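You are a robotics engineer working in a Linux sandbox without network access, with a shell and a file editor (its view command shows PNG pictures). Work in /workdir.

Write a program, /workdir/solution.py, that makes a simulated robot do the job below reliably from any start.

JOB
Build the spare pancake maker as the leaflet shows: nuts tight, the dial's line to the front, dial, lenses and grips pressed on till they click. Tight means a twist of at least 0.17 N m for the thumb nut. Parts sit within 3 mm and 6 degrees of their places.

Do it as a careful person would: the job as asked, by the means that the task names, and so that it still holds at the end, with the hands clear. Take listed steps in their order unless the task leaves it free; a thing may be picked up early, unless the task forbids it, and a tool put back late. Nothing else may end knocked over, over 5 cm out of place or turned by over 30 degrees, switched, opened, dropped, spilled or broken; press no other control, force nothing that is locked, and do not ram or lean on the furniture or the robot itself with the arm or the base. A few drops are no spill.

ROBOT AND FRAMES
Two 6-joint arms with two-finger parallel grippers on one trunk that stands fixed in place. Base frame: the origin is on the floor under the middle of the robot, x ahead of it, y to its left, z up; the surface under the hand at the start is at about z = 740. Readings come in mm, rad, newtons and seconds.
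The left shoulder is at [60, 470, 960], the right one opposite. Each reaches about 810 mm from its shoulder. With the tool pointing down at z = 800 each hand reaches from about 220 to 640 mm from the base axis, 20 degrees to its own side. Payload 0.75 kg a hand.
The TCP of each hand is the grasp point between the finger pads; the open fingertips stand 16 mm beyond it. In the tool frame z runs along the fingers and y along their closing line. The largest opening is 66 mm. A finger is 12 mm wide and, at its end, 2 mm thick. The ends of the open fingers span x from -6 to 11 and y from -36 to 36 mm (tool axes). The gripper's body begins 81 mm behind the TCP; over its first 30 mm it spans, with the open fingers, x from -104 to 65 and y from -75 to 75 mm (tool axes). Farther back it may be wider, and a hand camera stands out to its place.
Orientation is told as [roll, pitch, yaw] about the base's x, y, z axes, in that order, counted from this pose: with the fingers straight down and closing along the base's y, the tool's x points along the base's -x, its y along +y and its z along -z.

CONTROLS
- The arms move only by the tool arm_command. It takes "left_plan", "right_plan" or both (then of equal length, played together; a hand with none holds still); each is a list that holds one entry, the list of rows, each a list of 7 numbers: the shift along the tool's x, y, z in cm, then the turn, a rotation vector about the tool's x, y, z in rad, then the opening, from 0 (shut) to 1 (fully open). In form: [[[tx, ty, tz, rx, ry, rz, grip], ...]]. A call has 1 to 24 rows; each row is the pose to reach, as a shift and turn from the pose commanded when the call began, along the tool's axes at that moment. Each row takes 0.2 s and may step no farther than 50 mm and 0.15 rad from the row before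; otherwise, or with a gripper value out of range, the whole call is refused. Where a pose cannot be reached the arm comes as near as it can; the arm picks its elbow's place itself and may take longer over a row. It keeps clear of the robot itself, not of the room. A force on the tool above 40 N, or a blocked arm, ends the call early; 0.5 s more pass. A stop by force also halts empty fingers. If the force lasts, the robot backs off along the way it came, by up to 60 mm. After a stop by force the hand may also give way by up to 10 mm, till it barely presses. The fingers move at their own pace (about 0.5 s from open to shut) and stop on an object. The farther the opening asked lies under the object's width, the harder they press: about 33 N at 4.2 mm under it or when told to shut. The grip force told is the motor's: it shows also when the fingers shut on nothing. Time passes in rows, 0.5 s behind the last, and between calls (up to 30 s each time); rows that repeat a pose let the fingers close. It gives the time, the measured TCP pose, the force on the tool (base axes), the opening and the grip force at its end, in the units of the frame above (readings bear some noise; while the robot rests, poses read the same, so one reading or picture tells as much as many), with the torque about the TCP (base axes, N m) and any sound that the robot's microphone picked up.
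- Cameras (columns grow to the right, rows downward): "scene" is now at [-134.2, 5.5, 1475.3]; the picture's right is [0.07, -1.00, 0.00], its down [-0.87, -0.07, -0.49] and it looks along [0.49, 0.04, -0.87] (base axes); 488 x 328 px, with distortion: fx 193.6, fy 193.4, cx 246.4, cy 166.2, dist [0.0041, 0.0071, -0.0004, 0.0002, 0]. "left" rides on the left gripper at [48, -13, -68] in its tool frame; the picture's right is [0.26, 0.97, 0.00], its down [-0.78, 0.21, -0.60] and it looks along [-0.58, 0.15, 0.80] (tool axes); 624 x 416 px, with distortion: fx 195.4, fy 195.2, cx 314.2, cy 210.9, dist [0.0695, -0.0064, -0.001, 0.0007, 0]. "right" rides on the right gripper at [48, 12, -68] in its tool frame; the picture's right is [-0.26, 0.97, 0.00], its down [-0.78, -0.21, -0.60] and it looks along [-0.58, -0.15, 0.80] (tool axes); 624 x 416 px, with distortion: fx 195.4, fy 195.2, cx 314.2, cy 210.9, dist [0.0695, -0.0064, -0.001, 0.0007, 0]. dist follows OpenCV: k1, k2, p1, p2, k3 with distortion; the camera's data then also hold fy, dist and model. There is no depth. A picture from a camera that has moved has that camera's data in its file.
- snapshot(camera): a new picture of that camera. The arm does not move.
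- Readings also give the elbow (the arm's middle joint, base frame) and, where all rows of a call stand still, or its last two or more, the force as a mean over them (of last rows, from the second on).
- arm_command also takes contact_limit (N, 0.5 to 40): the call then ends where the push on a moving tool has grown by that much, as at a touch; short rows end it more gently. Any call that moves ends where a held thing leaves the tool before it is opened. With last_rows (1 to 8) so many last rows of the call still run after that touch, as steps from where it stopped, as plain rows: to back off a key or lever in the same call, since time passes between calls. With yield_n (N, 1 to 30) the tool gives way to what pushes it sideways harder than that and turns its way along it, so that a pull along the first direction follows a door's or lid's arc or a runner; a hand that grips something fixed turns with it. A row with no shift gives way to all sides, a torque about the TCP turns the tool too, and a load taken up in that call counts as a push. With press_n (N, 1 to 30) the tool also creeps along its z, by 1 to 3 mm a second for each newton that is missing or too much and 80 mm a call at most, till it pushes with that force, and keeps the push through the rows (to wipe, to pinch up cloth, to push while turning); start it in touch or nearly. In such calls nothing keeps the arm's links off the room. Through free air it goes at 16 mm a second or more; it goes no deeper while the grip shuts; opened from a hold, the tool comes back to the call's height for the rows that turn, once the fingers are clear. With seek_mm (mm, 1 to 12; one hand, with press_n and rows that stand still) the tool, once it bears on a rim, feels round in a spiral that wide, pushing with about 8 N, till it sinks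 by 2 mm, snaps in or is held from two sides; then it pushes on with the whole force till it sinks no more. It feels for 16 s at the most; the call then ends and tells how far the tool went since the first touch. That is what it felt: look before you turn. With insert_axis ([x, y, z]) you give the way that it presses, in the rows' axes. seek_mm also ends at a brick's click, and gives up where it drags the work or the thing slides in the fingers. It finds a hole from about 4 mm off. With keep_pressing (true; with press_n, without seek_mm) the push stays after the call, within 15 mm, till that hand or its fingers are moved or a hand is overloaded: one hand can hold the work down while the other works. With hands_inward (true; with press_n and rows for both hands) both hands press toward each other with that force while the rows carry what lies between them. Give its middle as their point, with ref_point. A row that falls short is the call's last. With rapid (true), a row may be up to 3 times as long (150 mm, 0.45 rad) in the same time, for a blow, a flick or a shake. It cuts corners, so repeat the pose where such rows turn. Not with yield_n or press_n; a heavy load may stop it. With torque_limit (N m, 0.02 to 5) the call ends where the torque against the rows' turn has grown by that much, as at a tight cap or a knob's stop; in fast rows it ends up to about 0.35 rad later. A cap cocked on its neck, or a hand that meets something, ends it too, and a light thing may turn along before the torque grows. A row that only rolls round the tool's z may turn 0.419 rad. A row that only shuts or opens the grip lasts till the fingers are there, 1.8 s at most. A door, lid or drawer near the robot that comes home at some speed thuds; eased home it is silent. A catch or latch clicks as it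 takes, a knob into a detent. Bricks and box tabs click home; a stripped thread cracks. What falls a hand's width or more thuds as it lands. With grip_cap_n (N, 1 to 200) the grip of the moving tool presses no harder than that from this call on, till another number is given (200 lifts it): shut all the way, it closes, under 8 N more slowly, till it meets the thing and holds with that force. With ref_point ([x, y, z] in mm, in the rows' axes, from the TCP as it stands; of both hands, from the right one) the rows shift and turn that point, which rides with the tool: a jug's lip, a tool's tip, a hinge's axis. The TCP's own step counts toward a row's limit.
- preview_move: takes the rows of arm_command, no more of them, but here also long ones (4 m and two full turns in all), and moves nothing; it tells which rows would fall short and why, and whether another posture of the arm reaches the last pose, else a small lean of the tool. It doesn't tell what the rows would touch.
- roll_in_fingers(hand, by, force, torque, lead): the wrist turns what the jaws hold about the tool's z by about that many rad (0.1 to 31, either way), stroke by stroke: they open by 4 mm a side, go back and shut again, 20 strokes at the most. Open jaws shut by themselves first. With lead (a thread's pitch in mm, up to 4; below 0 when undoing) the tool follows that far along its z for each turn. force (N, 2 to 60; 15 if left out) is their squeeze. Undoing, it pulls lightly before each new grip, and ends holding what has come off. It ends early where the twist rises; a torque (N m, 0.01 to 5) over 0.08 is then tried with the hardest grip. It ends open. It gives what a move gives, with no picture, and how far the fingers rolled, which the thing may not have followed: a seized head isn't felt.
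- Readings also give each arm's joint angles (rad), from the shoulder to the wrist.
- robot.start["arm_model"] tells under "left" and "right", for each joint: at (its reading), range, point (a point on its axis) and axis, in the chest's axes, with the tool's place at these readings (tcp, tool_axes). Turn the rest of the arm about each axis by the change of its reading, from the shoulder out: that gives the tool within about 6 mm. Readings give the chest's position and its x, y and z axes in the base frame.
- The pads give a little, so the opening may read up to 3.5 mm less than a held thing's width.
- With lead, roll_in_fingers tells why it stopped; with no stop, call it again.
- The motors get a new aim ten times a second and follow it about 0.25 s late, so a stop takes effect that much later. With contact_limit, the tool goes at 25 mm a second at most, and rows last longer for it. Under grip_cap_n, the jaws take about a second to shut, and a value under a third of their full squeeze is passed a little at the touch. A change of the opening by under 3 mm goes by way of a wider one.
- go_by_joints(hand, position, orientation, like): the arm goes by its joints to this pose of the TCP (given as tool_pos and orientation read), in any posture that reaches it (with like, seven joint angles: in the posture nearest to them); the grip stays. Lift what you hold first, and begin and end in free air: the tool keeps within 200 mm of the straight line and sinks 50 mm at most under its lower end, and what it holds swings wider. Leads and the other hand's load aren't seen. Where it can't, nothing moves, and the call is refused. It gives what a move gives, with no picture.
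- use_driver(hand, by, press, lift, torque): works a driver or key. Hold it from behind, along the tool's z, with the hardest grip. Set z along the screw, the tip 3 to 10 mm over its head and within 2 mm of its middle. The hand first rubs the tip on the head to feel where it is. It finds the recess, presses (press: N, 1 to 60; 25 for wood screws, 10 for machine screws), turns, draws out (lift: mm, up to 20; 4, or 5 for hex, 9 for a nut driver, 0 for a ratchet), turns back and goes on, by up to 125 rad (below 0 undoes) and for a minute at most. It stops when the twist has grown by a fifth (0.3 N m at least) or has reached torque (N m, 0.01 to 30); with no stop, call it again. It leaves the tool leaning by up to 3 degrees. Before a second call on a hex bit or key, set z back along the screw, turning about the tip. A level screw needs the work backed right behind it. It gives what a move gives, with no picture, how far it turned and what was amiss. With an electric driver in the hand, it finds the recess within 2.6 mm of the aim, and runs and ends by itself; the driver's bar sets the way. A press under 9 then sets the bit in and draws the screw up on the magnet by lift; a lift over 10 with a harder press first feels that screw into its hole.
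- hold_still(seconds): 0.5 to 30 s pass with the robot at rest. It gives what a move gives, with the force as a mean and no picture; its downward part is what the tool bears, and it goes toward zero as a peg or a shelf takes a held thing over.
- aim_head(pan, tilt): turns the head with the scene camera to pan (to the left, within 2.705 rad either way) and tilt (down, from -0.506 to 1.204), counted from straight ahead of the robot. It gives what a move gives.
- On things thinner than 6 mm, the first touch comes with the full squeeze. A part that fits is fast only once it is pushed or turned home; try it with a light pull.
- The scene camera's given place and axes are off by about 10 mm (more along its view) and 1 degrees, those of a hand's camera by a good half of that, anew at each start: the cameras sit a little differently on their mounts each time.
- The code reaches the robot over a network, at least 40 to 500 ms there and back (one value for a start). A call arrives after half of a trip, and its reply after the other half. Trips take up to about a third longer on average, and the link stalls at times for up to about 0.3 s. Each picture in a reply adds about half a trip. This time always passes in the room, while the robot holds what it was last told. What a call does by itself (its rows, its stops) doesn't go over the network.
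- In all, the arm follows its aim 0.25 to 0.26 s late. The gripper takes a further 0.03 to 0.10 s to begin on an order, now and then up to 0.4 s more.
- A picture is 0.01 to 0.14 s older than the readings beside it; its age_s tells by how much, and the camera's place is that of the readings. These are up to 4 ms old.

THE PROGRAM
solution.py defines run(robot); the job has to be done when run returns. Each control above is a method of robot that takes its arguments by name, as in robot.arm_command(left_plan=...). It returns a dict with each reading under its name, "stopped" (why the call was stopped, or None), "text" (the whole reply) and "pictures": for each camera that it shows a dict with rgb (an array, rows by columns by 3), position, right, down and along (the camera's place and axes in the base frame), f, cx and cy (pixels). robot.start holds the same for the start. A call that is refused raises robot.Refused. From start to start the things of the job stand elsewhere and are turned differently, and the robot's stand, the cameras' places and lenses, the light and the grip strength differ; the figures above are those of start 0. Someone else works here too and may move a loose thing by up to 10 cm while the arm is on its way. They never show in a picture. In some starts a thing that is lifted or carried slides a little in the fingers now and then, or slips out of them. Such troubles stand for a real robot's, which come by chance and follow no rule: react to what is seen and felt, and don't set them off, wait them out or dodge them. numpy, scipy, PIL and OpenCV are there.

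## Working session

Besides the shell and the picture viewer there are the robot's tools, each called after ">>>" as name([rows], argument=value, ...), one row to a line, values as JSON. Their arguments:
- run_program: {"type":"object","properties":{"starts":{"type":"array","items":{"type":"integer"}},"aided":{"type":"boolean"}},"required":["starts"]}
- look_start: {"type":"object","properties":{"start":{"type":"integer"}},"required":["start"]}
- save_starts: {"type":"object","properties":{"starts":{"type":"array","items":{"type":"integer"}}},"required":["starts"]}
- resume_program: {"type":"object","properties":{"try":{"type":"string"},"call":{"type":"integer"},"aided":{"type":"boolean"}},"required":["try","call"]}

Start 0 reads:
t: 0.0
left_tool_pos: [343.6, 80.7, 1017.7]
left_orientation: [0.019, 0.014, -0.004]
left_ft_force: [0.2, -0.7, -0.4]
left_wrist_torque: [0.02, -0.02, -0.02]
left_opening: 65.9
left_grip_force: 0.1
left_joint angles: [0.941, 0.461, 0.0, 1.059, 0.002, 1.646, 0.937]
left_elbow: [170.0, 318.9, 1202.0]
right_tool_pos: [390.9, -233.8, 1003.2]
right_orientation: [-0.012, 0.017, 0.002]
right_ft_force: [-0.7, 0.3, 0.1]
right_wrist_torque: [-0.05, 0.03, 0.03]
right_opening: 65.9
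right_grip_force: 0.1
right_joint angles: [0.62, 0.183, 0.0, 1.525, 0.002, 1.454, 0.616]
right_elbow: [152.1, -403.9, 1244.1]
chest position: [-0.0, 0.2, 960.0]
chest axes: [[1.0, 0.0, 0.0], [0.0, 1.0, 0.0], [0.0, 0.0, 1.0]]
head pan, tilt: [0.075, 1.063]
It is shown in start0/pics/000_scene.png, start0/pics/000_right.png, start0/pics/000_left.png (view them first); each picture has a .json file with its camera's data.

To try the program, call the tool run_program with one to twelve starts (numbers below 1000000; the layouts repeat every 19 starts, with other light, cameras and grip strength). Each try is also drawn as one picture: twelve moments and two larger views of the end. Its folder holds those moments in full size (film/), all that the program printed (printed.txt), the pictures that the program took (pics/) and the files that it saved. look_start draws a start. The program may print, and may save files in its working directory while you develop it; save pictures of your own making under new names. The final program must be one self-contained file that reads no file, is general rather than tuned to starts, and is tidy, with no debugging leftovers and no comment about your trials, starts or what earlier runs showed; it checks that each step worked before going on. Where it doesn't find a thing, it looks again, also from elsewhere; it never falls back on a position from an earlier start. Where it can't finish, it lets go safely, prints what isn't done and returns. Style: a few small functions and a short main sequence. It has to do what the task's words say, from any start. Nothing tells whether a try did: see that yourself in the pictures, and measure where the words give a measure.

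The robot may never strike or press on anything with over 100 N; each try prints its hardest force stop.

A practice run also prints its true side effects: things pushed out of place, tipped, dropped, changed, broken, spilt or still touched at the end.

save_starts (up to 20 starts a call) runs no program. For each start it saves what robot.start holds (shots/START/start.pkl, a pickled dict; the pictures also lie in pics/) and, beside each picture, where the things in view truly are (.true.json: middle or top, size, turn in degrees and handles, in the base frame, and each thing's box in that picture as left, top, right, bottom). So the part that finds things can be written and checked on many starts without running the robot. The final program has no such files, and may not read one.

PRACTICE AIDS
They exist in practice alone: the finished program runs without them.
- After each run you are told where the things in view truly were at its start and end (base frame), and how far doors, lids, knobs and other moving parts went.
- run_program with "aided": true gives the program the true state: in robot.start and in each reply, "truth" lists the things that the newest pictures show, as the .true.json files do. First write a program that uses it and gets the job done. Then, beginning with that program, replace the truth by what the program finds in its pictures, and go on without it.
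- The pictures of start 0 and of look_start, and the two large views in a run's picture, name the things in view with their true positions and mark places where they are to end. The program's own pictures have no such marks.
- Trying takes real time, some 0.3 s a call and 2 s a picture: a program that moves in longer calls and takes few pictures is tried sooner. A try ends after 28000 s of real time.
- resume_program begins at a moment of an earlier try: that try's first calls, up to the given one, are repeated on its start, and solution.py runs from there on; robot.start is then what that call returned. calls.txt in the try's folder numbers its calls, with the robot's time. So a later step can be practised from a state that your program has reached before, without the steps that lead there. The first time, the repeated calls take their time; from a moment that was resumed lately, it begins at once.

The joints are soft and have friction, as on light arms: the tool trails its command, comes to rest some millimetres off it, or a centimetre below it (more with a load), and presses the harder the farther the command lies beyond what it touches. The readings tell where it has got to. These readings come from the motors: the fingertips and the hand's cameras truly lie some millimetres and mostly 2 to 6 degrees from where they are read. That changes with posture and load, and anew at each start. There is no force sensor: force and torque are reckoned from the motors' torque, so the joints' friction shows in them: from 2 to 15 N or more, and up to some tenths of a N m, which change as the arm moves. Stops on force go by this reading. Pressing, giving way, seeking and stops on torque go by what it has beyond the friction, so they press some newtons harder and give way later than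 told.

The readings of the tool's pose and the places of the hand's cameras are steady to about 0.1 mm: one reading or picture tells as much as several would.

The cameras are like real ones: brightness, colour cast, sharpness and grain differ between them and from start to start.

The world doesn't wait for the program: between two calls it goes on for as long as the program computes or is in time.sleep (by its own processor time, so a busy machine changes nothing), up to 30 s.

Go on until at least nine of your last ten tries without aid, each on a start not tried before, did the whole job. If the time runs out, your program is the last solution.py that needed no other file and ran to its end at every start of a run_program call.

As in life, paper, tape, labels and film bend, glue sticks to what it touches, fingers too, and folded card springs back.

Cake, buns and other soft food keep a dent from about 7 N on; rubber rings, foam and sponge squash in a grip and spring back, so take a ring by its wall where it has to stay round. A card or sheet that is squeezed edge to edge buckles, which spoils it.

```bash
cd /workdir; ls -laR . | head -60; for f in start0/pics/*.json; do echo $f; cat $f; echo; done; nproc; free -g; python3 -V
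```

```text
.:
total 16
drwxr-xr-x  4 agent agent 4096 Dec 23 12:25 .
drwxr-xr-x 22 root  root  4096 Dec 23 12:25 ..
drwxr-xr-x  2 agent agent 4096 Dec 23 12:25 pics
drwxr-xr-x  3 agent agent 4096 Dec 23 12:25 start0

./pics:
total 8
drwxr-xr-x 2 agent agent 4096 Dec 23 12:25 .
drwxr-xr-x 4 agent agent 4096 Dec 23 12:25 ..

./start0:
total 12
drwxr-xr-x 3 agent agent 4096 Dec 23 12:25 .
drwxr-xr-x 4 agent agent 4096 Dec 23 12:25 ..
drwxr-xr-x 2 agent agent 4096 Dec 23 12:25 pics

./start0/pics:
total 960
drwxr-xr-x 2 agent agent   4096 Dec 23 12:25 .
drwxr-xr-x 3 agent agent   4096 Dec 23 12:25 ..
-rw-r--r-- 1 agent agent    272 Jan  1  1970 000_left.json
-rw-r--r-- 1 agent agent 437648 Jan  1  1970 000_left.png
-rw-r--r-- 1 agent agent    275 Jan  1  1970 000_right.json
-rw-r--r-- 1 agent agent 309062 Jan  1  1970 000_right.png
-rw-r--r-- 1 agent agent    273 Jan  1  1970 000_scene.json
-rw-r--r-- 1 agent agent 212503 Jan  1  1970 000_scene.png
start0/pics/000_left.json
{"position": [296.2, 67.8, 1086.9], "right": [-0.2508, 0.9678, 0.0224], "down": [0.7848, 0.1897, 0.5901], "along": [0.5668, 0.1656, -0.807], "f": 195.4, "cx": 314.2, "cy": 210.9, "fy": 195.2, "dist": [0.0695, -0.0064, -0.001, 0.0007, 0], "model": "radial", "age_s": 0.098}
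start0/pics/000_right.json
{"position": [344.6, -218.9, 1071.1], "right": [0.2552, 0.9668, -0.0145], "down": [0.7853, -0.1985, 0.5864], "along": [0.564, -0.161, -0.8099], "f": 195.4, "cx": 314.2, "cy": 210.9, "fy": 195.2, "dist": [0.0695, -0.0064, -0.001, 0.0007, 0], "model": "radial", "age_s": 0.068}
start0/pics/000_scene.json
{"position": [-134.2, 5.5, 1475.3], "right": [0.0746, -0.9972, 0.0], "down": [-0.8712, -0.0652, -0.4866], "along": [0.4852, 0.0363, -0.8736], "f": 193.6, "cx": 246.4, "cy": 166.2, "fy": 193.4, "dist": [0.0041, 0.0071, -0.0004, 0.0002, 0], "model": "radial", "age_s": 0.097}
2
               total        used        free      shared  buff/cache   available
Mem:               3           0           3           0           0           3
Swap:              0           0           0
Python 3.13.15
```

View /workdir/start0/pics/000_scene.png

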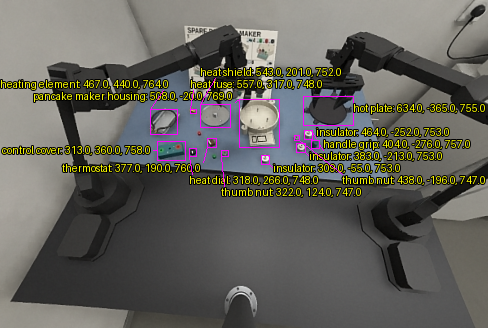

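View /workdir/start0/pics/000_right.png

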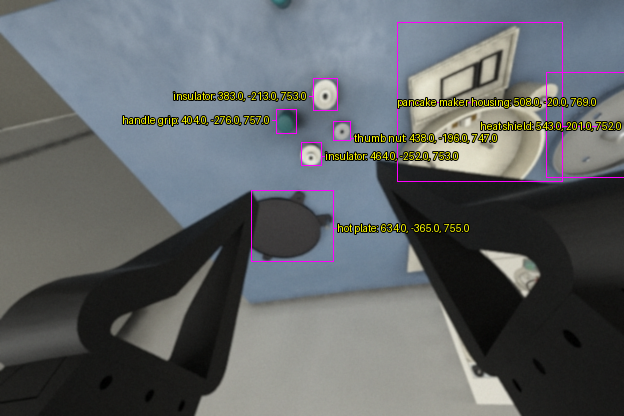

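View /workdir/start0/pics/000_left.png

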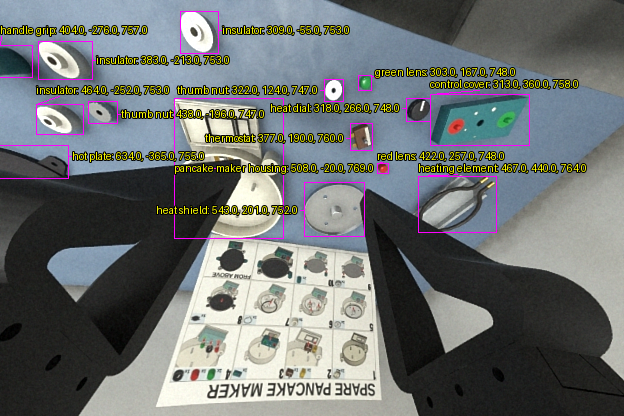

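>>> save_starts(starts=[0,1,2,3,4,5,6,7,8,9,10,11,12,13,14,15,16,17,18])

```text
shots/0: start.pkl, pics/000_scene.true.json, pics/000_right.true.json, pics/000_left.true.json
shots/1: start.pkl, pics/000_scene.true.json, pics/000_right.true.json, pics/000_left.true.json
shots/2: start.pkl, pics/000_scene.true.json, pics/000_right.true.json, pics/000_left.true.json
shots/3: start.pkl, pics/000_scene.true.json, pics/000_right.true.json, pics/000_left.true.json
shots/4: start.pkl, pics/000_scene.true.json, pics/000_right.true.json, pics/000_left.true.json
shots/5: start.pkl, pics/000_scene.true.json, pics/000_right.true.json, pics/000_left.true.json
shots/6: start.pkl, pics/000_scene.true.json, pics/000_right.true.json, pics/000_left.true.json
shots/7: start.pkl, pics/000_scene.true.json, pics/000_right.true.json, pics/000_left.true.json
shots/8: start.pkl, pics/000_scene.true.json, pics/000_right.true.json, pics/000_left.true.json
shots/9: start.pkl, pics/000_scene.true.json, pics/000_right.true.json, pics/000_left.true.json
shots/10: start.pkl, pics/000_scene.true.json, pics/000_right.true.json, pics/000_left.true.json
shots/11: start.pkl, pics/000_scene.true.json, pics/000_right.true.json, pics/000_left.true.json
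shots/12: start.pkl, pics/000_scene.true.json, pics/000_right.true.json, pics/000_left.true.json
shots/13: start.pkl, pics/000_scene.true.json, pics/000_right.true.json, pics/000_left.true.json
shots/14: start.pkl, pics/000_scene.true.json, pics/000_right.true.json, pics/000_left.true.json
shots/15: start.pkl, pics/000_scene.true.json, pics/000_right.true.json, pics/000_left.true.json
shots/16: start.pkl, pics/000_scene.true.json, pics/000_right.true.json, pics/000_left.true.json
shots/17: start.pkl, pics/000_scene.true.json, pics/000_right.true.json, pics/000_left.true.json
shots/18: start.pkl, pics/000_scene.true.json, pics/000_right.true.json, pics/000_left.true.json
```

>>> look_start(start=1)

```text
t: 0.0
left_tool_pos: [277.8, 80.7, 1045.9]
left_orientation: [0.02, 0.011, -0.003]
left_ft_force: [0.2, -0.3, 0.2]
left_wrist_torque: [0.02, 0.02, -0.02]
left_opening: 66.0
left_grip_force: 0.1
left_joint angles: [1.061, 0.321, 0.0, 1.185, 0.0, 1.66, 1.056]
left_elbow: [133.9, 337.8, 1226.1]
right_tool_pos: [324.2, -139.4, 1051.1]
right_orientation: [-0.014, 0.014, 0.004]
right_ft_force: [-0.4, 1.0, 0.5]
right_wrist_torque: [-0.02, 0.01, 0.02]
right_opening: 66.0
right_grip_force: 0.1
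right_joint angles: [0.895, 0.234, 0.0, 1.295, 0.002, 1.634, 0.892]
right_elbow: [139.9, -370.1, 1238.1]
chest position: [-0.1, 0.1, 960.1]
chest axes: [[1.0, 0.0, 0.0], [0.0, 1.0, 0.0], [0.0, 0.0, 1.0]]
head pan, tilt: [0.117, 0.939]
pictures: runs/002_start1/pics/000_scene.png, runs/002_start1/pics/000_right.png, runs/002_start1/pics/000_left.png
```

```bash
cd /workdir; ls -R shots/0; cat shots/0/pics/000_scene.true.json; echo; python3 -c "
import pickle
s=pickle.load(open('shots/0/start.pkl','rb'))
for k,v in s.items():
    if k=='pictures':
        for c,p in v.items():
            print(c,{a:(b if a!='rgb' else b.shape) for a,b in p.items()})
    else: print(k,':',v)
"; pip list 2>/dev/null
```

```text
shots/0:
pics
start.pkl

shots/0/pics:
000_left.json
000_left.png
000_left.true.json
000_right.json
000_right.png
000_right.true.json
000_scene.json
000_scene.png
000_scene.true.json
{"time_s": 0.0, "things": [{"name": "pancake maker housing", "centre": [508.0, -20.0, 769.0], "size": [191.0, 254.0, 58.0], "yaw": -80.0, "tilt": 0, "foot_top_z": [740.0, 798.0], "box": [239, 99, 279, 147]}, {"name": "thermostat", "centre": [377.0, 190.0, 760.0], "size": [34.0, 31.0, 40.0], "yaw": -145.0, "tilt": 0, "foot_top_z": [740.0, 780.0], "box": [207, 138, 216, 147]}, {"name": "heat fuse", "centre": [557.0, 317.0, 748.0], "size": [14.0, 26.0, 16.0], "yaw": -18.0, "tilt": 0, "foot_top_z": [740.0, 756.0], "box": [190, 109, 196, 113]}, {"name": "control cover", "centre": [313.0, 360.0, 758.0], "size": [106.0, 54.0, 36.0], "yaw": 109.0, "tilt": 0, "foot_top_z": [740.0, 776.0], "box": [157, 141, 185, 160]}, {"name": "heat shield", "centre": [543.0, 201.0, 752.0], "size": [144.0, 144.0, 25.0], "yaw": -102.0, "tilt": 0, "foot_top_z": [740.0, 765.0], "box": [200, 104, 230, 127]}, {"name":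 "insulator", "centre": [464.0, -252.0, 753.0], "size": [34.0, 34.0, 27.0], "yaw": 27.0, "tilt": 0, "foot_top_z": [740.0, 767.0], "box": [304, 130, 312, 139]}, {"name": "insulator", "centre": [383.0, -213.0, 753.0], "size": [34.0, 34.0, 27.0], "yaw": 105.0, "tilt": 0, "foot_top_z": [740.0, 767.0], "box": [296, 143, 305, 152]}, {"name": "insulator", "centre": [309.0, -55.0, 753.0], "size": [34.0, 34.0, 27.0], "yaw": 167.0, "tilt": 0, "foot_top_z": [740.0, 767.0], "box": [261, 155, 269, 164]}, {"name": "heating element", "centre": [467.0, 440.0, 764.0], "size": [124.0, 149.0, 8.0], "yaw": -107.0, "tilt": 0, "foot_top_z": [760.0, 768.0], "box": [150, 109, 177, 134]}, {"name": "hot plate", "centre": [634.0, -365.0, 755.0], "size": [252.0, 190.0, 31.0], "yaw": 96.0, "tilt": 0, "foot_top_z": [740.0, 771.0], "box": [303, 96, 353, 125]}, {"name": "heat dial", "centre": [318.0, 266.0, 748.0], "size": [28.0, 28.0, 16.0], "yaw": -73.0, "tilt": 0, "foot_top_z": [740.0, 756.0], "box": [189, 148, 196, 156]}, {"name": "red lens", "centre": [422.0, 257.0, 748.0], "size": [16.0, 16.0, 16.0], "yaw": -8.0, "tilt": 0, "foot_top_z": [740.0, 756.0]}, {"name": "green lens", "centre": [303.0, 167.0, 748.0], "size": [16.0, 16.0, 16.0], "yaw": -110.0, "tilt": 0, "foot_top_z": [740.0, 756.0]}, {"name": "thumb nut", "centre": [322.0, 124.0, 747.0], "size": [24.0, 24.0, 15.0], "yaw": 114.0, "tilt": 0, "foot_top_z": [740.0, 755.0], "box": [221, 150, 228, 156]}, {"name": "handle grip", "centre": [404.0, -276.0, 757.0], "size": [26.0, 26.0, 34.0], "yaw": -100.0, "tilt": 0, "foot_top_z": [740.0, 774.0], "box": [311, 140, 319, 148]}, {"name": "thumb nut", "centre": [438.0, -196.0, 747.0], "size": [24.0, 24.0, 15.0], "yaw": -64.0, "tilt": 0, "foot_top_z": [740.0, 755.0], "box": [294, 135, 299, 140]}]}
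stopped : None
text : t: 0.0
left_tool_pos: [343.6, 80.7, 1017.7]
left_orientation: [0.019, 0.014, -0.004]
left_ft_force: [0.2, -0.7, -0.4]
left_wrist_torque: [0.02, -0.02, -0.02]
left_opening: 65.9
left_grip_force: 0.1
left_joint angles: [0.941, 0.461, 0.0, 1.059, 0.002, 1.646, 0.937]
left_elbow: [170.0, 318.9, 1202.0]
right_tool_pos: [390.9, -233.8, 1003.2]
right_orientation: [-0.012, 0.017, 0.002]
right_ft_force: [-0.7, 0.3, 0.1]
right_wrist_torque: [-0.05, 0.03, 0.03]
right_opening: 65.9
right_grip_force: 0.1
right_joint angles: [0.62, 0.183, 0.0, 1.525, 0.002, 1.454, 0.616]
right_elbow: [152.1, -403.9, 1244.1]
chest position: [-0.0, 0.2, 960.0]
chest axes: [[1.0, 0.0, 0.0], [0.0, 1.0, 0.0], [0.0, 0.0, 1.0]]
head pan, tilt: [0.075, 1.063]
t : 0.0
left_tool_pos : [343.6, 80.7, 1017.7]
left_orientation : [0.019, 0.014, -0.004]
left_ft_force : [0.2, -0.7, -0.4]
left_wrist_torque : [0.02, -0.02, -0.02]
left_opening : 65.9
left_grip_force : 0.1
left_joint angles : [0.941, 0.461, 0.0, 1.059, 0.002, 1.646, 0.937]
left_elbow : [170.0, 318.9, 1202.0]
right_tool_pos : [390.9, -233.8, 1003.2]
right_orientation : [-0.012, 0.017, 0.002]
right_ft_force : [-0.7, 0.3, 0.1]
right_wrist_torque : [-0.05, 0.03, 0.03]
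right_opening : 65.9
right_grip_force : 0.1
right_joint angles : [0.62, 0.183, 0.0, 1.525, 0.002, 1.454, 0.616]
right_elbow : [152.1, -403.9, 1244.1]
chest position : [-0.0, 0.2, 960.0]
chest axes : [[1.0, 0.0, 0.0], [0.0, 1.0, 0.0], [0.0, 0.0, 1.0]]
head pan, tilt : [0.075, 1.063]
scene {'position': array([-134.2,    5.5, 1475.3]), 'right': array([ 0.0746, -0.9972,  0.    ]), 'down': array([-0.8712, -0.0652, -0.4866]), 'along': array([ 0.4852,  0.0363, -0.8736]), 'f': 193.6, 'cx': 246.4, 'cy': 166.2, 'fy': 193.4, 'dist': array([ 0.0041,  0.0071, -0.0004,  0.0002,  0.    ]), 'model': 'radial', 'age_s': 0.097, 'rgb': (328, 488, 3)}
right {'position': array([ 344.6, -218.9, 1071.1]), 'right': array([ 0.2552,  0.9668, -0.0145]), 'down': array([ 0.7853, -0.1985,  0.5864]), 'along': array([ 0.564 , -0.161 , -0.8099]), 'f': 195.4, 'cx': 314.2, 'cy': 210.9, 'fy': 195.2, 'dist': array([ 0.0695, -0.0064, -0.001 ,  0.0007,  0.    ]), 'model': 'radial', 'age_s': 0.068, 'rgb': (416, 624, 3)}
left {'position': array([ 296.2,   67.8, 1086.9]), 'right': array([-0.2508,  0.9678,  0.0224]), 'down': array([0.7848, 0.1897, 0.5901]), 'along': array([ 0.5668,  0.1656, -0.807 ]), 'f': 195.4, 'cx': 314.2, 'cy': 210.9, 'fy': 195.2, 'dist': array([ 0.0695, -0.0064, -0.001 ,  0.0007,  0.    ]), 'model': 'radial', 'age_s': 0.098, 'rgb': (416, 624, 3)}
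arm_model : {'left': {'at': [0.94073, 0.46112, 0.0, 1.05854, 0.00122, 1.64602, 0.93672], 'range': [[-3.05433, 3.05433], [-1.81514, 1.22173], [0.0, 0.0], [0.03491, 3.10669], [-3.05433, 3.05433], [-1.8326, 2.19911], [-3.05433, 3.05433]], 'point': [[60.0, 470.0, -48.1], [60.0, 470.0, 0.0], [60.0, 470.0, 0.0], [170.1, 319.0, 242.2], [287.7, 157.7, 252.4], [346.6, 77.0, 257.5], [345.0, 78.9, 152.8]], 'axis': [[0.0, 0.0, -1.0], [0.808, 0.5892, 0.0], [0.0, 0.0, 0.0], [0.808, 0.5892, 0.0], [-0.5884, 0.807, -0.0511], [0.808, 0.5891, -0.0012], [0.0152, -0.0188, 0.9997]], 'slides': [False, False, False, False, False, False, False], 'tcp': [343.6, 80.7, 57.8], 'tool_axes': [[-0.9999, 0.0032, 0.0145], [0.0035, 0.9998, 0.0188], [-0.0144, 0.0188, -0.9997]]}, 'right': {'at': [0.61924, 0.18378, 0.0, 1.52489, 0.00087, 1.45403, 0.61558], 'range': [[-3.05433, 3.05433], [-1.81514, 1.22173], [0.0, 0.0], [0.03491, 3.10669], [-3.05433, 3.05433], [-1.8326, 2.19911], [-3.05433, 3.05433]], 'point': [[60.0, -470.0, -48.0], [60.0, -470.0, 0.0], [60.0, -470.0, 0.0], [152.3, -404.2, 284.1], [313.7, -289.2, 256.6], [394.3, -231.7, 242.8], [392.5, -232.9, 138.1]], 'axis': [[0.0, 0.0, 1.0], [-0.5804, 0.8144, 0.0], [0.0, 0.0, 0.0], [-0.5804, 0.8144, 0.0], [0.8066, 0.5749, -0.1374], [-0.5803, 0.8144, 0.0009], [-0.0177, -0.0115, -0.9998]], 'slides': [False, False, False, False, False, False, False], 'tcp': [390.9, -234.0, 43.1], 'tool_axes': [[-0.9999, -0.0026, 0.0169], [-0.0028, 0.9999, -0.0114], [-0.0169, -0.0115, -0.9998]]}}
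```

View /workdir/runs/002_start1/pics/000_scene.png

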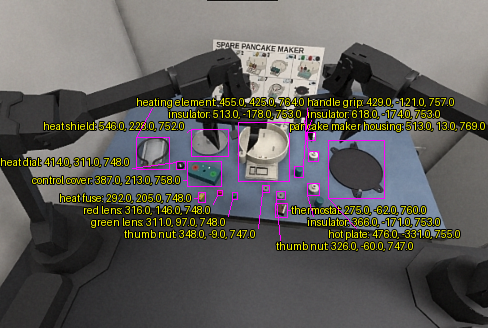

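```bash
cd /workdir; mkdir -p v; cat > tools.py <<'E'
import pickle, json, numpy as np, cv2, glob, os
def load(n):
    return pickle.load(open(f'shots/{n}/start.pkl','rb'))
def truth(n):
    d={}
    out=[]
    for c in ['scene','left','right']:
        for t in json.load(open(f'shots/{n}/pics/000_{c}.true.json'))['things']:
            k=(t['name'],tuple(t['centre']))
            if k not in d:
                d[k]=t; out.append(t)
    return out
def save(name,rgb,s=1):
    if s!=1: rgb=cv2.resize(rgb,None,fx=s,fy=s,interpolation=cv2.INTER_CUBIC)
    cv2.imwrite(name,rgb[...,::-1])
E
python3 -c "
from tools import *
for n in range(19):
    print(n)
    for t in sorted(truth(n),key=lambda t:t['name']):
        if n<3 or t['name'] in('pancake maker housing',): print('   ',{k:v for k,v in t.items() if k!='box'})
s=load(0)
save('v/a.png',s['pictures']['left']['rgb'][::-1,::-1],2.5)
save('v/b.png',s['pictures']['scene']['rgb'][10:200,100:400],5)
"
```

```text
0
    {'name': 'control cover', 'centre': [313.0, 360.0, 758.0], 'size': [106.0, 54.0, 36.0], 'yaw': 109.0, 'tilt': 0, 'foot_top_z': [740.0, 776.0]}
    {'name': 'green lens', 'centre': [303.0, 167.0, 748.0], 'size': [16.0, 16.0, 16.0], 'yaw': -110.0, 'tilt': 0, 'foot_top_z': [740.0, 756.0]}
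    {'name': 'handle grip', 'centre': [404.0, -276.0, 757.0], 'size': [26.0, 26.0, 34.0], 'yaw': -100.0, 'tilt': 0, 'foot_top_z': [740.0, 774.0]}
    {'name': 'heat dial', 'centre': [318.0, 266.0, 748.0], 'size': [28.0, 28.0, 16.0], 'yaw': -73.0, 'tilt': 0, 'foot_top_z': [740.0, 756.0]}
    {'name': 'heat fuse', 'centre': [557.0, 317.0, 748.0], 'size': [14.0, 26.0, 16.0], 'yaw': -18.0, 'tilt': 0, 'foot_top_z': [740.0, 756.0]}
    {'name': 'heat shield', 'centre': [543.0, 201.0, 752.0], 'size': [144.0, 144.0, 25.0], 'yaw': -102.0, 'tilt': 0, 'foot_top_z': [740.0, 765.0]}
    {'name': 'heating element', 'centre': [467.0, 440.0, 764.0], 'size': [124.0, 149.0, 8.0], 'yaw': -107.0, 'tilt': 0, 'foot_top_z': [760.0, 768.0]}
    {'name': 'hot plate', 'centre': [634.0, -365.0, 755.0], 'size': [252.0, 190.0, 31.0], 'yaw': 96.0, 'tilt': 0, 'foot_top_z': [740.0, 771.0]}
    {'name': 'insulator', 'centre': [464.0, -252.0, 753.0], 'size': [34.0, 34.0, 27.0], 'yaw': 27.0, 'tilt': 0, 'foot_top_z': [740.0, 767.0]}
    {'name': 'insulator', 'centre': [383.0, -213.0, 753.0], 'size': [34.0, 34.0, 27.0], 'yaw': 105.0, 'tilt': 0, 'foot_top_z': [740.0, 767.0]}
    {'name': 'insulator', 'centre': [309.0, -55.0, 753.0], 'size': [34.0, 34.0, 27.0], 'yaw': 167.0, 'tilt': 0, 'foot_top_z': [740.0, 767.0]}
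    {'name': 'pancake maker housing', 'centre': [508.0, -20.0, 769.0], 'size': [191.0, 254.0, 58.0], 'yaw': -80.0, 'tilt': 0, 'foot_top_z': [740.0, 798.0]}
    {'name': 'red lens', 'centre': [422.0, 257.0, 748.0], 'size': [16.0, 16.0, 16.0], 'yaw': -8.0, 'tilt': 0, 'foot_top_z': [740.0, 756.0]}
    {'name': 'thermostat', 'centre': [377.0, 190.0, 760.0], 'size': [34.0, 31.0, 40.0], 'yaw': -145.0, 'tilt': 0, 'foot_top_z': [740.0, 780.0]}
    {'name': 'thumb nut', 'centre': [322.0, 124.0, 747.0], 'size': [24.0, 24.0, 15.0], 'yaw': 114.0, 'tilt': 0, 'foot_top_z': [740.0, 755.0]}
    {'name': 'thumb nut', 'centre': [438.0, -196.0, 747.0], 'size': [24.0, 24.0, 15.0], 'yaw': -64.0, 'tilt': 0, 'foot_top_z': [740.0, 755.0]}
1
    {'name': 'control cover', 'centre': [387.0, 213.0, 758.0], 'size': [106.0, 54.0, 36.0], 'yaw': -107.0, 'tilt': 0, 'foot_top_z': [740.0, 776.0]}
    {'name': 'green lens', 'centre': [311.0, 97.0, 748.0], 'size': [16.0, 16.0, 16.0], 'yaw': -75.0, 'tilt': 0, 'foot_top_z': [740.0, 756.0]}
    {'name': 'handle grip', 'centre': [429.0, -121.0, 757.0], 'size': [26.0, 26.0, 34.0], 'yaw': 33.0, 'tilt': 0, 'foot_top_z': [740.0, 774.0]}
    {'name': 'heat dial', 'centre': [414.0, 311.0, 748.0], 'size': [28.0, 28.0, 16.0], 'yaw': -57.0, 'tilt': 0, 'foot_top_z': [740.0, 756.0]}
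    {'name': 'heat fuse', 'centre': [292.0, 205.0, 748.0], 'size': [14.0, 26.0, 16.0], 'yaw': 67.0, 'tilt': 0, 'foot_top_z': [740.0, 756.0]}
    {'name': 'heat shield', 'centre': [546.0, 228.0, 752.0], 'size': [144.0, 144.0, 25.0], 'yaw': -94.0, 'tilt': 0, 'foot_top_z': [740.0, 765.0]}
    {'name': 'heating element', 'centre': [455.0, 425.0, 764.0], 'size': [124.0, 149.0, 8.0], 'yaw': -79.0, 'tilt': 0, 'foot_top_z': [760.0, 768.0]}
    {'name': 'hot plate', 'centre': [476.0, -331.0, 755.0], 'size': [252.0, 190.0, 31.0], 'yaw': 175.0, 'tilt': 0, 'foot_top_z': [740.0, 771.0]}
    {'name': 'insulator', 'centre': [618.0, -174.0, 753.0], 'size': [34.0, 34.0, 27.0], 'yaw': -34.0, 'tilt': 0, 'foot_top_z': [740.0, 767.0]}
    {'name': 'insulator', 'centre': [366.0, -171.0, 753.0], 'size': [34.0, 34.0, 27.0], 'yaw': 159.0, 'tilt': 0, 'foot_top_z': [740.0, 767.0]}
    {'name': 'insulator', 'centre': [513.0, -178.0, 753.0], 'size': [34.0, 34.0, 27.0], 'yaw': 34.0, 'tilt': 0, 'foot_top_z': [740.0, 767.0]}
    {'name': 'pancake maker housing', 'centre': [513.0, 13.0, 769.0], 'size': [191.0, 254.0, 58.0], 'yaw': -89.0, 'tilt': 0, 'foot_top_z': [740.0, 798.0]}
    {'name': 'red lens', 'centre': [316.0, 146.0, 748.0], 'size': [16.0, 16.0, 16.0], 'yaw': -79.0, 'tilt': 0, 'foot_top_z': [740.0, 756.0]}
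    {'name': 'thermostat', 'centre': [275.0, -62.0, 760.0], 'size': [34.0, 31.0, 40.0], 'yaw': -15.0, 'tilt': 0, 'foot_top_z': [740.0, 780.0]}
    {'name': 'thumb nut', 'centre': [348.0, -9.0, 747.0], 'size': [24.0, 24.0, 15.0], 'yaw': -95.0, 'tilt': 0, 'foot_top_z': [740.0, 755.0]}
    {'name': 'thumb nut', 'centre': [326.0, -60.0, 747.0], 'size': [24.0, 24.0, 15.0], 'yaw': -75.0, 'tilt': 0, 'foot_top_z': [740.0, 755.0]}
2
    {'name': 'control cover', 'centre': [309.0, 294.0, 758.0], 'size': [106.0, 54.0, 36.0], 'yaw': 56.0, 'tilt': 0, 'foot_top_z': [740.0, 776.0]}
    {'name': 'green lens', 'centre': [274.0, 105.0, 748.0], 'size': [16.0, 16.0, 16.0], 'yaw': -97.0, 'tilt': 0, 'foot_top_z': [740.0, 756.0]}
    {'name': 'handle grip', 'centre': [422.0, -133.0, 757.0], 'size': [26.0, 26.0, 34.0], 'yaw': -59.0, 'tilt': 0, 'foot_top_z': [740.0, 774.0]}
    {'name': 'heat dial', 'centre': [287.0, 205.0, 748.0], 'size': [28.0, 28.0, 16.0], 'yaw': -91.0, 'tilt': 0, 'foot_top_z': [740.0, 756.0]}
    {'name': 'heat fuse', 'centre': [400.0, 177.0, 748.0], 'size': [14.0, 26.0, 16.0], 'yaw': 134.0, 'tilt': 0, 'foot_top_z': [740.0, 756.0]}
    {'name': 'heat shield', 'centre': [592.0, 241.0, 752.0], 'size': [144.0, 144.0, 25.0], 'yaw': -83.0, 'tilt': 0, 'foot_top_z': [740.0, 765.0]}
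    {'name': 'heating element', 'centre': [496.0, 428.0, 764.0], 'size': [124.0, 149.0, 8.0], 'yaw': -64.0, 'tilt': 0, 'foot_top_z': [760.0, 768.0]}
    {'name': 'hot plate', 'centre': [557.0, -281.0, 755.0], 'size': [252.0, 190.0, 31.0], 'yaw': -92.0, 'tilt': 0, 'foot_top_z': [740.0, 771.0]}
    {'name': 'insulator', 'centre': [354.0, -149.0, 753.0], 'size': [34.0, 34.0, 27.0], 'yaw': 91.0, 'tilt': 0, 'foot_top_z': [740.0, 767.0]}
    {'name': 'insulator', 'centre': [395.0, -252.0, 753.0], 'size': [34.0, 34.0, 27.0], 'yaw': 145.0, 'tilt': 0, 'foot_top_z': [740.0, 767.0]}
    {'name': 'insulator', 'centre': [409.0, -375.0, 753.0], 'size': [34.0, 34.0, 27.0], 'yaw': 117.0, 'tilt': 0, 'foot_top_z': [740.0, 767.0]}
    {'name': 'pancake maker housing', 'centre': [503.0, 19.0, 769.0], 'size': [191.0, 254.0, 58.0], 'yaw': -98.0, 'tilt': 0, 'foot_top_z': [740.0, 798.0]}
    {'name': 'red lens', 'centre': [334.0, 147.0, 748.0], 'size': [16.0, 16.0, 16.0], 'yaw': -116.0, 'tilt': 0, 'foot_top_z': [740.0, 756.0]}
    {'name': 'thermostat', 'centre': [404.0, 236.0, 760.0], 'size': [34.0, 31.0, 40.0], 'yaw': -22.0, 'tilt': 0, 'foot_top_z': [740.0, 780.0]}
    {'name': 'thumb nut', 'centre': [314.0, -2.0, 747.0], 'size': [24.0, 24.0, 15.0], 'yaw': -62.0, 'tilt': 0, 'foot_top_z': [740.0, 755.0]}
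    {'name': 'thumb nut', 'centre': [335.0, -96.0, 747.0], 'size': [24.0, 24.0, 15.0], 'yaw': 179.0, 'tilt': 0, 'foot_top_z': [740.0, 755.0]}
3
    {'name': 'pancake maker housing', 'centre': [450.0, 71.0, 769.0], 'size': [191.0, 254.0, 58.0], 'yaw': -178.0, 'tilt': 0, 'foot_top_z': [740.0, 798.0]}
4
    {'name': 'pancake maker housing', 'centre': [506.0, 0.0, 769.0], 'size': [191.0, 254.0, 58.0], 'yaw': -89.0, 'tilt': 0, 'foot_top_z': [740.0, 798.0]}
5
    {'name': 'pancake maker housing', 'centre': [561.0, 49.0, 769.0], 'size': [191.0, 254.0, 58.0], 'yaw': -98.0, 'tilt': 0, 'foot_top_z': [740.0, 798.0]}
6
    {'name': 'pancake maker housing', 'centre': [520.0, 1.0, 769.0], 'size': [191.0, 254.0, 58.0], 'yaw': -90.0, 'tilt': 0, 'foot_top_z': [740.0, 798.0]}
7
    {'name': 'pancake maker housing', 'centre': [500.0, -20.0, 769.0], 'size': [191.0, 254.0, 58.0], 'yaw': -94.0, 'tilt': 0, 'foot_top_z': [740.0, 798.0]}
8
    {'name': 'pancake maker housing', 'centre': [524.0, 13.0, 769.0], 'size': [191.0, 254.0, 58.0], 'yaw': -2.0, 'tilt': 0, 'foot_top_z': [740.0, 798.0]}
9
    {'name': 'pancake maker housing', 'centre': [541.0, 63.0, 769.0], 'size': [191.0, 254.0, 58.0], 'yaw': -89.0, 'tilt': 0, 'foot_top_z': [740.0, 798.0]}
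10
    {'name': 'pancake maker housing', 'centre': [465.0, 36.0, 769.0], 'size': [191.0, 254.0, 58.0], 'yaw': -91.0, 'tilt': 0, 'foot_top_z': [740.0, 798.0]}
11
    {'name': 'pancake maker housing', 'centre': [533.0, -38.0, 769.0], 'size': [191.0, 254.0, 58.0], 'yaw': 93.0, 'tilt': 0, 'foot_top_z': [740.0, 798.0]}
12
    {'name': 'pancake maker housing', 'centre': [491.0, 96.0, 769.0], 'size': [191.0, 254.0, 58.0], 'yaw': -91.0, 'tilt': 0, 'foot_top_z': [740.0, 798.0]}
13
    {'name': 'pancake maker housing', 'centre': [514.0, 25.0, 769.0], 'size': [191.0, 254.0, 58.0], 'yaw': -90.0, 'tilt': 0, 'foot_top_z': [740.0, 798.0]}
14
    {'name': 'pancake maker housing', 'centre': [543.0, -15.0, 769.0], 'size': [191.0, 254.0, 58.0], 'yaw': -90.0, 'tilt': 0, 'foot_top_z': [740.0, 798.0]}
15
    {'name': 'pancake maker housing', 'centre': [550.0, 84.0, 769.0], 'size': [191.0, 254.0, 58.0], 'yaw': -87.0, 'tilt': 0, 'foot_top_z': [740.0, 798.0]}
16
    {'name': 'pancake maker housing', 'centre': [563.0, 59.0, 769.0], 'size': [191.0, 254.0, 58.0], 'yaw': -88.0, 'tilt': 0, 'foot_top_z': [740.0, 798.0]}
17
    {'name': 'pancake maker housing', 'centre': [553.0, 52.0, 769.0], 'size': [191.0, 254.0, 58.0], 'yaw': -105.0, 'tilt': 0, 'foot_top_z': [740.0, 798.0]}
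18
    {'name': 'pancake maker housing', 'centre': [513.0, 17.0, 769.0], 'size': [191.0, 254.0, 58.0], 'yaw': -89.0, 'tilt': 0, 'foot_top_z': [740.0, 798.0]}
```

View /workdir/v/a.png

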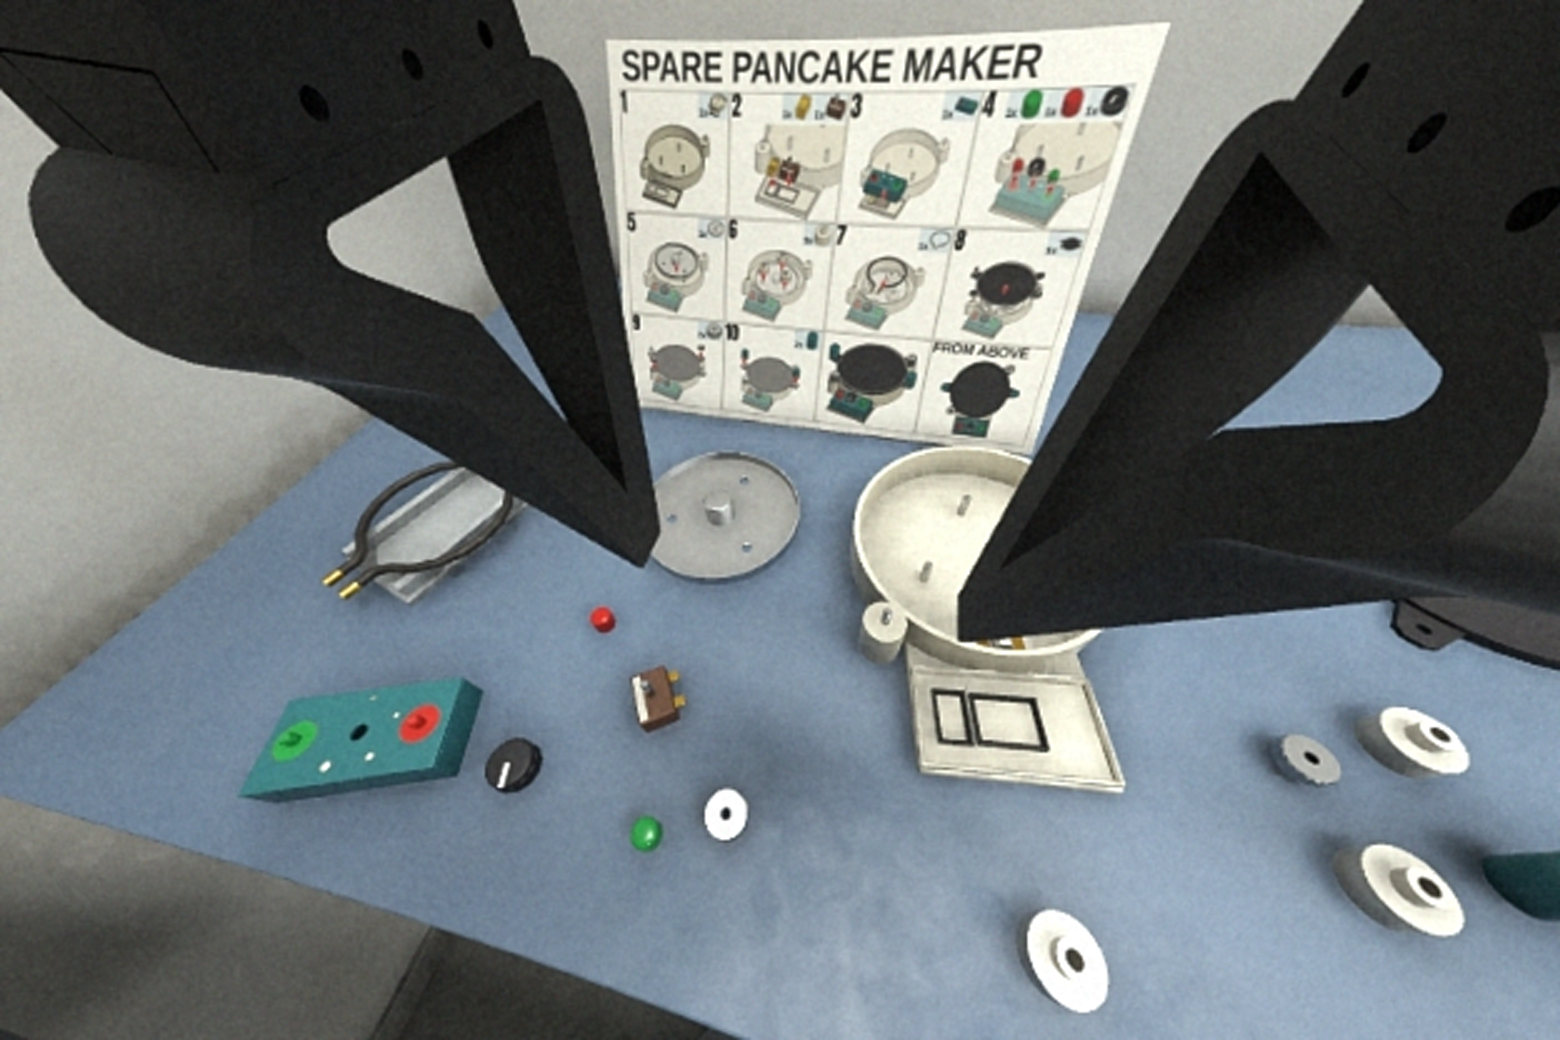

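View /workdir/v/b.png

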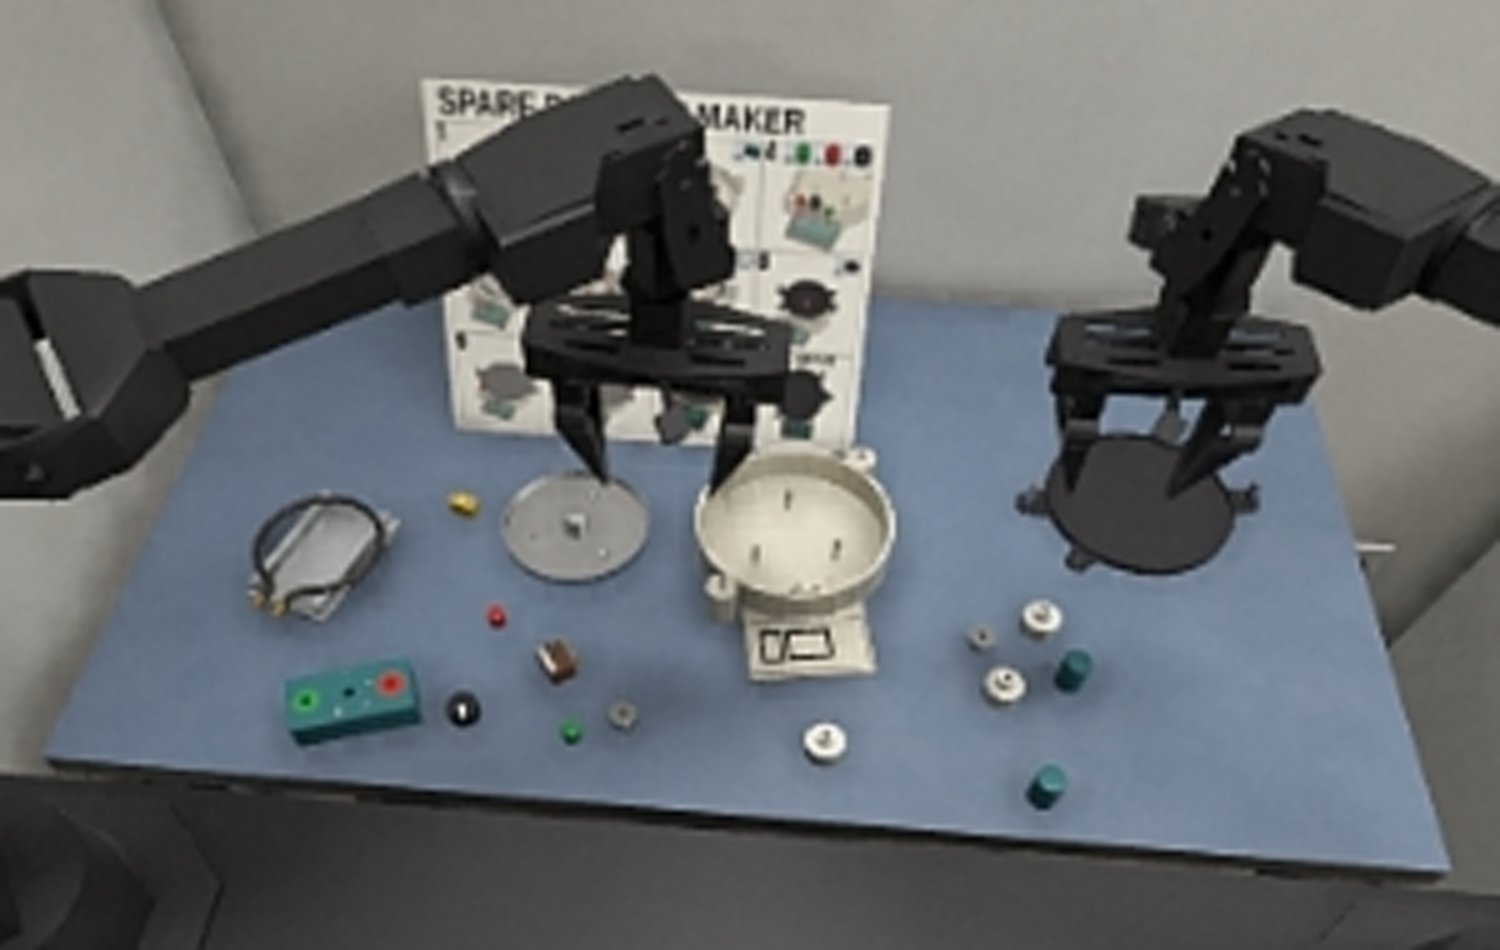

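```bash
cd /workdir; python3 -c "
from tools import *
ims=[]
for n in range(19):
    s=load(n); im=s['pictures']['scene']['rgb']
    im=cv2.resize(im[20:250,70:430],None,fx=2,fy=2,interpolation=cv2.INTER_CUBIC)
    cv2.putText(im,str(n),(5,25),0,1,(255,0,0),2)
    ims.append(im)
    print(n,s['head pan, tilt'],s['chest position'],s['left_tool_pos'],s['right_tool_pos'],s['arm_model']['left']['point'][1],s['arm_model']['right']['point'][1])
ims.append(ims[0]*0)
for k in range(4):
    a=ims[k*6:k*6+6]
    while len(a)<6:a.append(ims[0]*0)
    save(f'v/m{k}.png',np.vstack([np.hstack(a[i*2:i*2+2]) for i in range(3)]))
"
```

```text
0 [0.075, 1.063] [-0.0, 0.2, 960.0] [343.6, 80.7, 1017.7] [390.9, -233.8, 1003.2] [60.0, 470.0, 0.0] [60.0, -470.0, 0.0]
1 [0.117, 0.939] [-0.1, 0.1, 960.1] [277.8, 80.7, 1045.9] [324.2, -139.4, 1051.1] [60.0, 470.0, 0.0] [60.0, -470.0, 0.0]
2 [0.07, 0.908] [0.1, 0.0, 960.2] [279.5, 76.0, 1057.5] [269.5, -105.8, 1067.3] [60.0, 470.0, 0.0] [60.0, -470.0, 0.0]
3 [0.22, 1.023] [-0.1, -0.1, 959.9] [365.0, 202.6, 1044.0] [335.4, -108.3, 1005.8] [60.0, 470.0, 0.0] [60.0, -470.0, 0.0]
4 [-0.065, 1.054] [0.1, 0.1, 960.1] [279.0, 77.8, 1076.7] [431.0, -271.2, 978.7] [60.0, 470.0, 0.0] [60.0, -470.0, 0.0]
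5 [0.105, 1.026] [0.1, -0.1, 960.0] [326.8, 135.2, 1008.9] [315.9, -157.9, 1036.4] [60.0, 470.0, 0.0] [60.0, -470.0, 0.0]
6 [-0.119, 0.88] [-0.1, 0.1, 959.9] [325.6, 138.3, 1005.4] [326.5, -134.2, 992.4] [60.0, 470.0, 0.0] [60.0, -470.0, 0.0]
7 [-0.016, 0.916] [-0.0, 0.2, 960.1] [370.7, 192.4, 1001.9] [329.8, -124.9, 986.5] [60.0, 470.0, 0.0] [60.0, -470.0, 0.0]
8 [0.204, 0.859] [-0.1, -0.1, 960.0] [326.3, 136.3, 1001.8] [372.6, -187.2, 996.6] [60.0, 470.0, 0.0] [60.0, -470.0, 0.0]
9 [-0.154, 1.011] [-0.1, 0.1, 960.1] [306.1, 178.6, 1074.9] [276.9, -79.4, 1050.9] [60.0, 470.0, 0.0] [60.0, -470.0, 0.0]
10 [-0.003, 0.785] [0.2, -0.0, 960.0] [317.2, 156.6, 1053.5] [330.7, -123.5, 1041.5] [60.0, 470.0, 0.0] [60.0, -470.0, 0.0]
11 [0.206, 0.859] [0.1, -0.1, 960.1] [280.6, 72.0, 1049.7] [410.0, -263.8, 997.6] [60.0, 470.0, 0.0] [60.0, -470.0, 0.0]
12 [0.009, 0.894] [0.1, -0.1, 960.1] [366.5, 200.8, 1016.2] [339.2, -94.0, 975.0] [60.0, 470.0, 0.0] [60.0, -470.0, 0.0]
13 [0.141, 1.025] [0.1, 0.1, 960.1] [329.8, 127.0, 1004.2] [374.7, -183.9, 979.9] [60.0, 470.0, 0.0] [60.0, -470.0, 0.0]
14 [0.065, 0.726] [0.1, 0.0, 960.1] [335.5, 110.1, 992.3] [332.3, -119.2, 978.9] [60.0, 470.0, 0.0] [60.0, -470.0, 0.0]
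15 [0.056, 1.014] [0.0, -0.1, 960.1] [365.7, 202.6, 1024.7] [340.9, -89.4, 1029.6] [60.0, 470.0, 0.0] [60.0, -470.0, 0.0]
16 [0.12, 0.869] [-0.0, -0.0, 960.0] [322.9, 145.9, 1047.0] [331.7, -120.0, 1004.1] [60.0, 470.0, 0.0] [60.0, -470.0, 0.0]
17 [-0.119, 1.018] [-0.0, -0.1, 960.0] [329.2, 129.2, 1018.4] [330.0, -123.4, 990.8] [60.0, 470.0, 0.0] [60.0, -470.0, 0.0]
18 [-0.14, 0.817] [0.1, -0.1, 959.8] [385.5, 157.0, 954.2] [303.7, -181.5, 1084.4] [60.0, 470.0, 0.0] [60.0, -470.0, 0.0]
```

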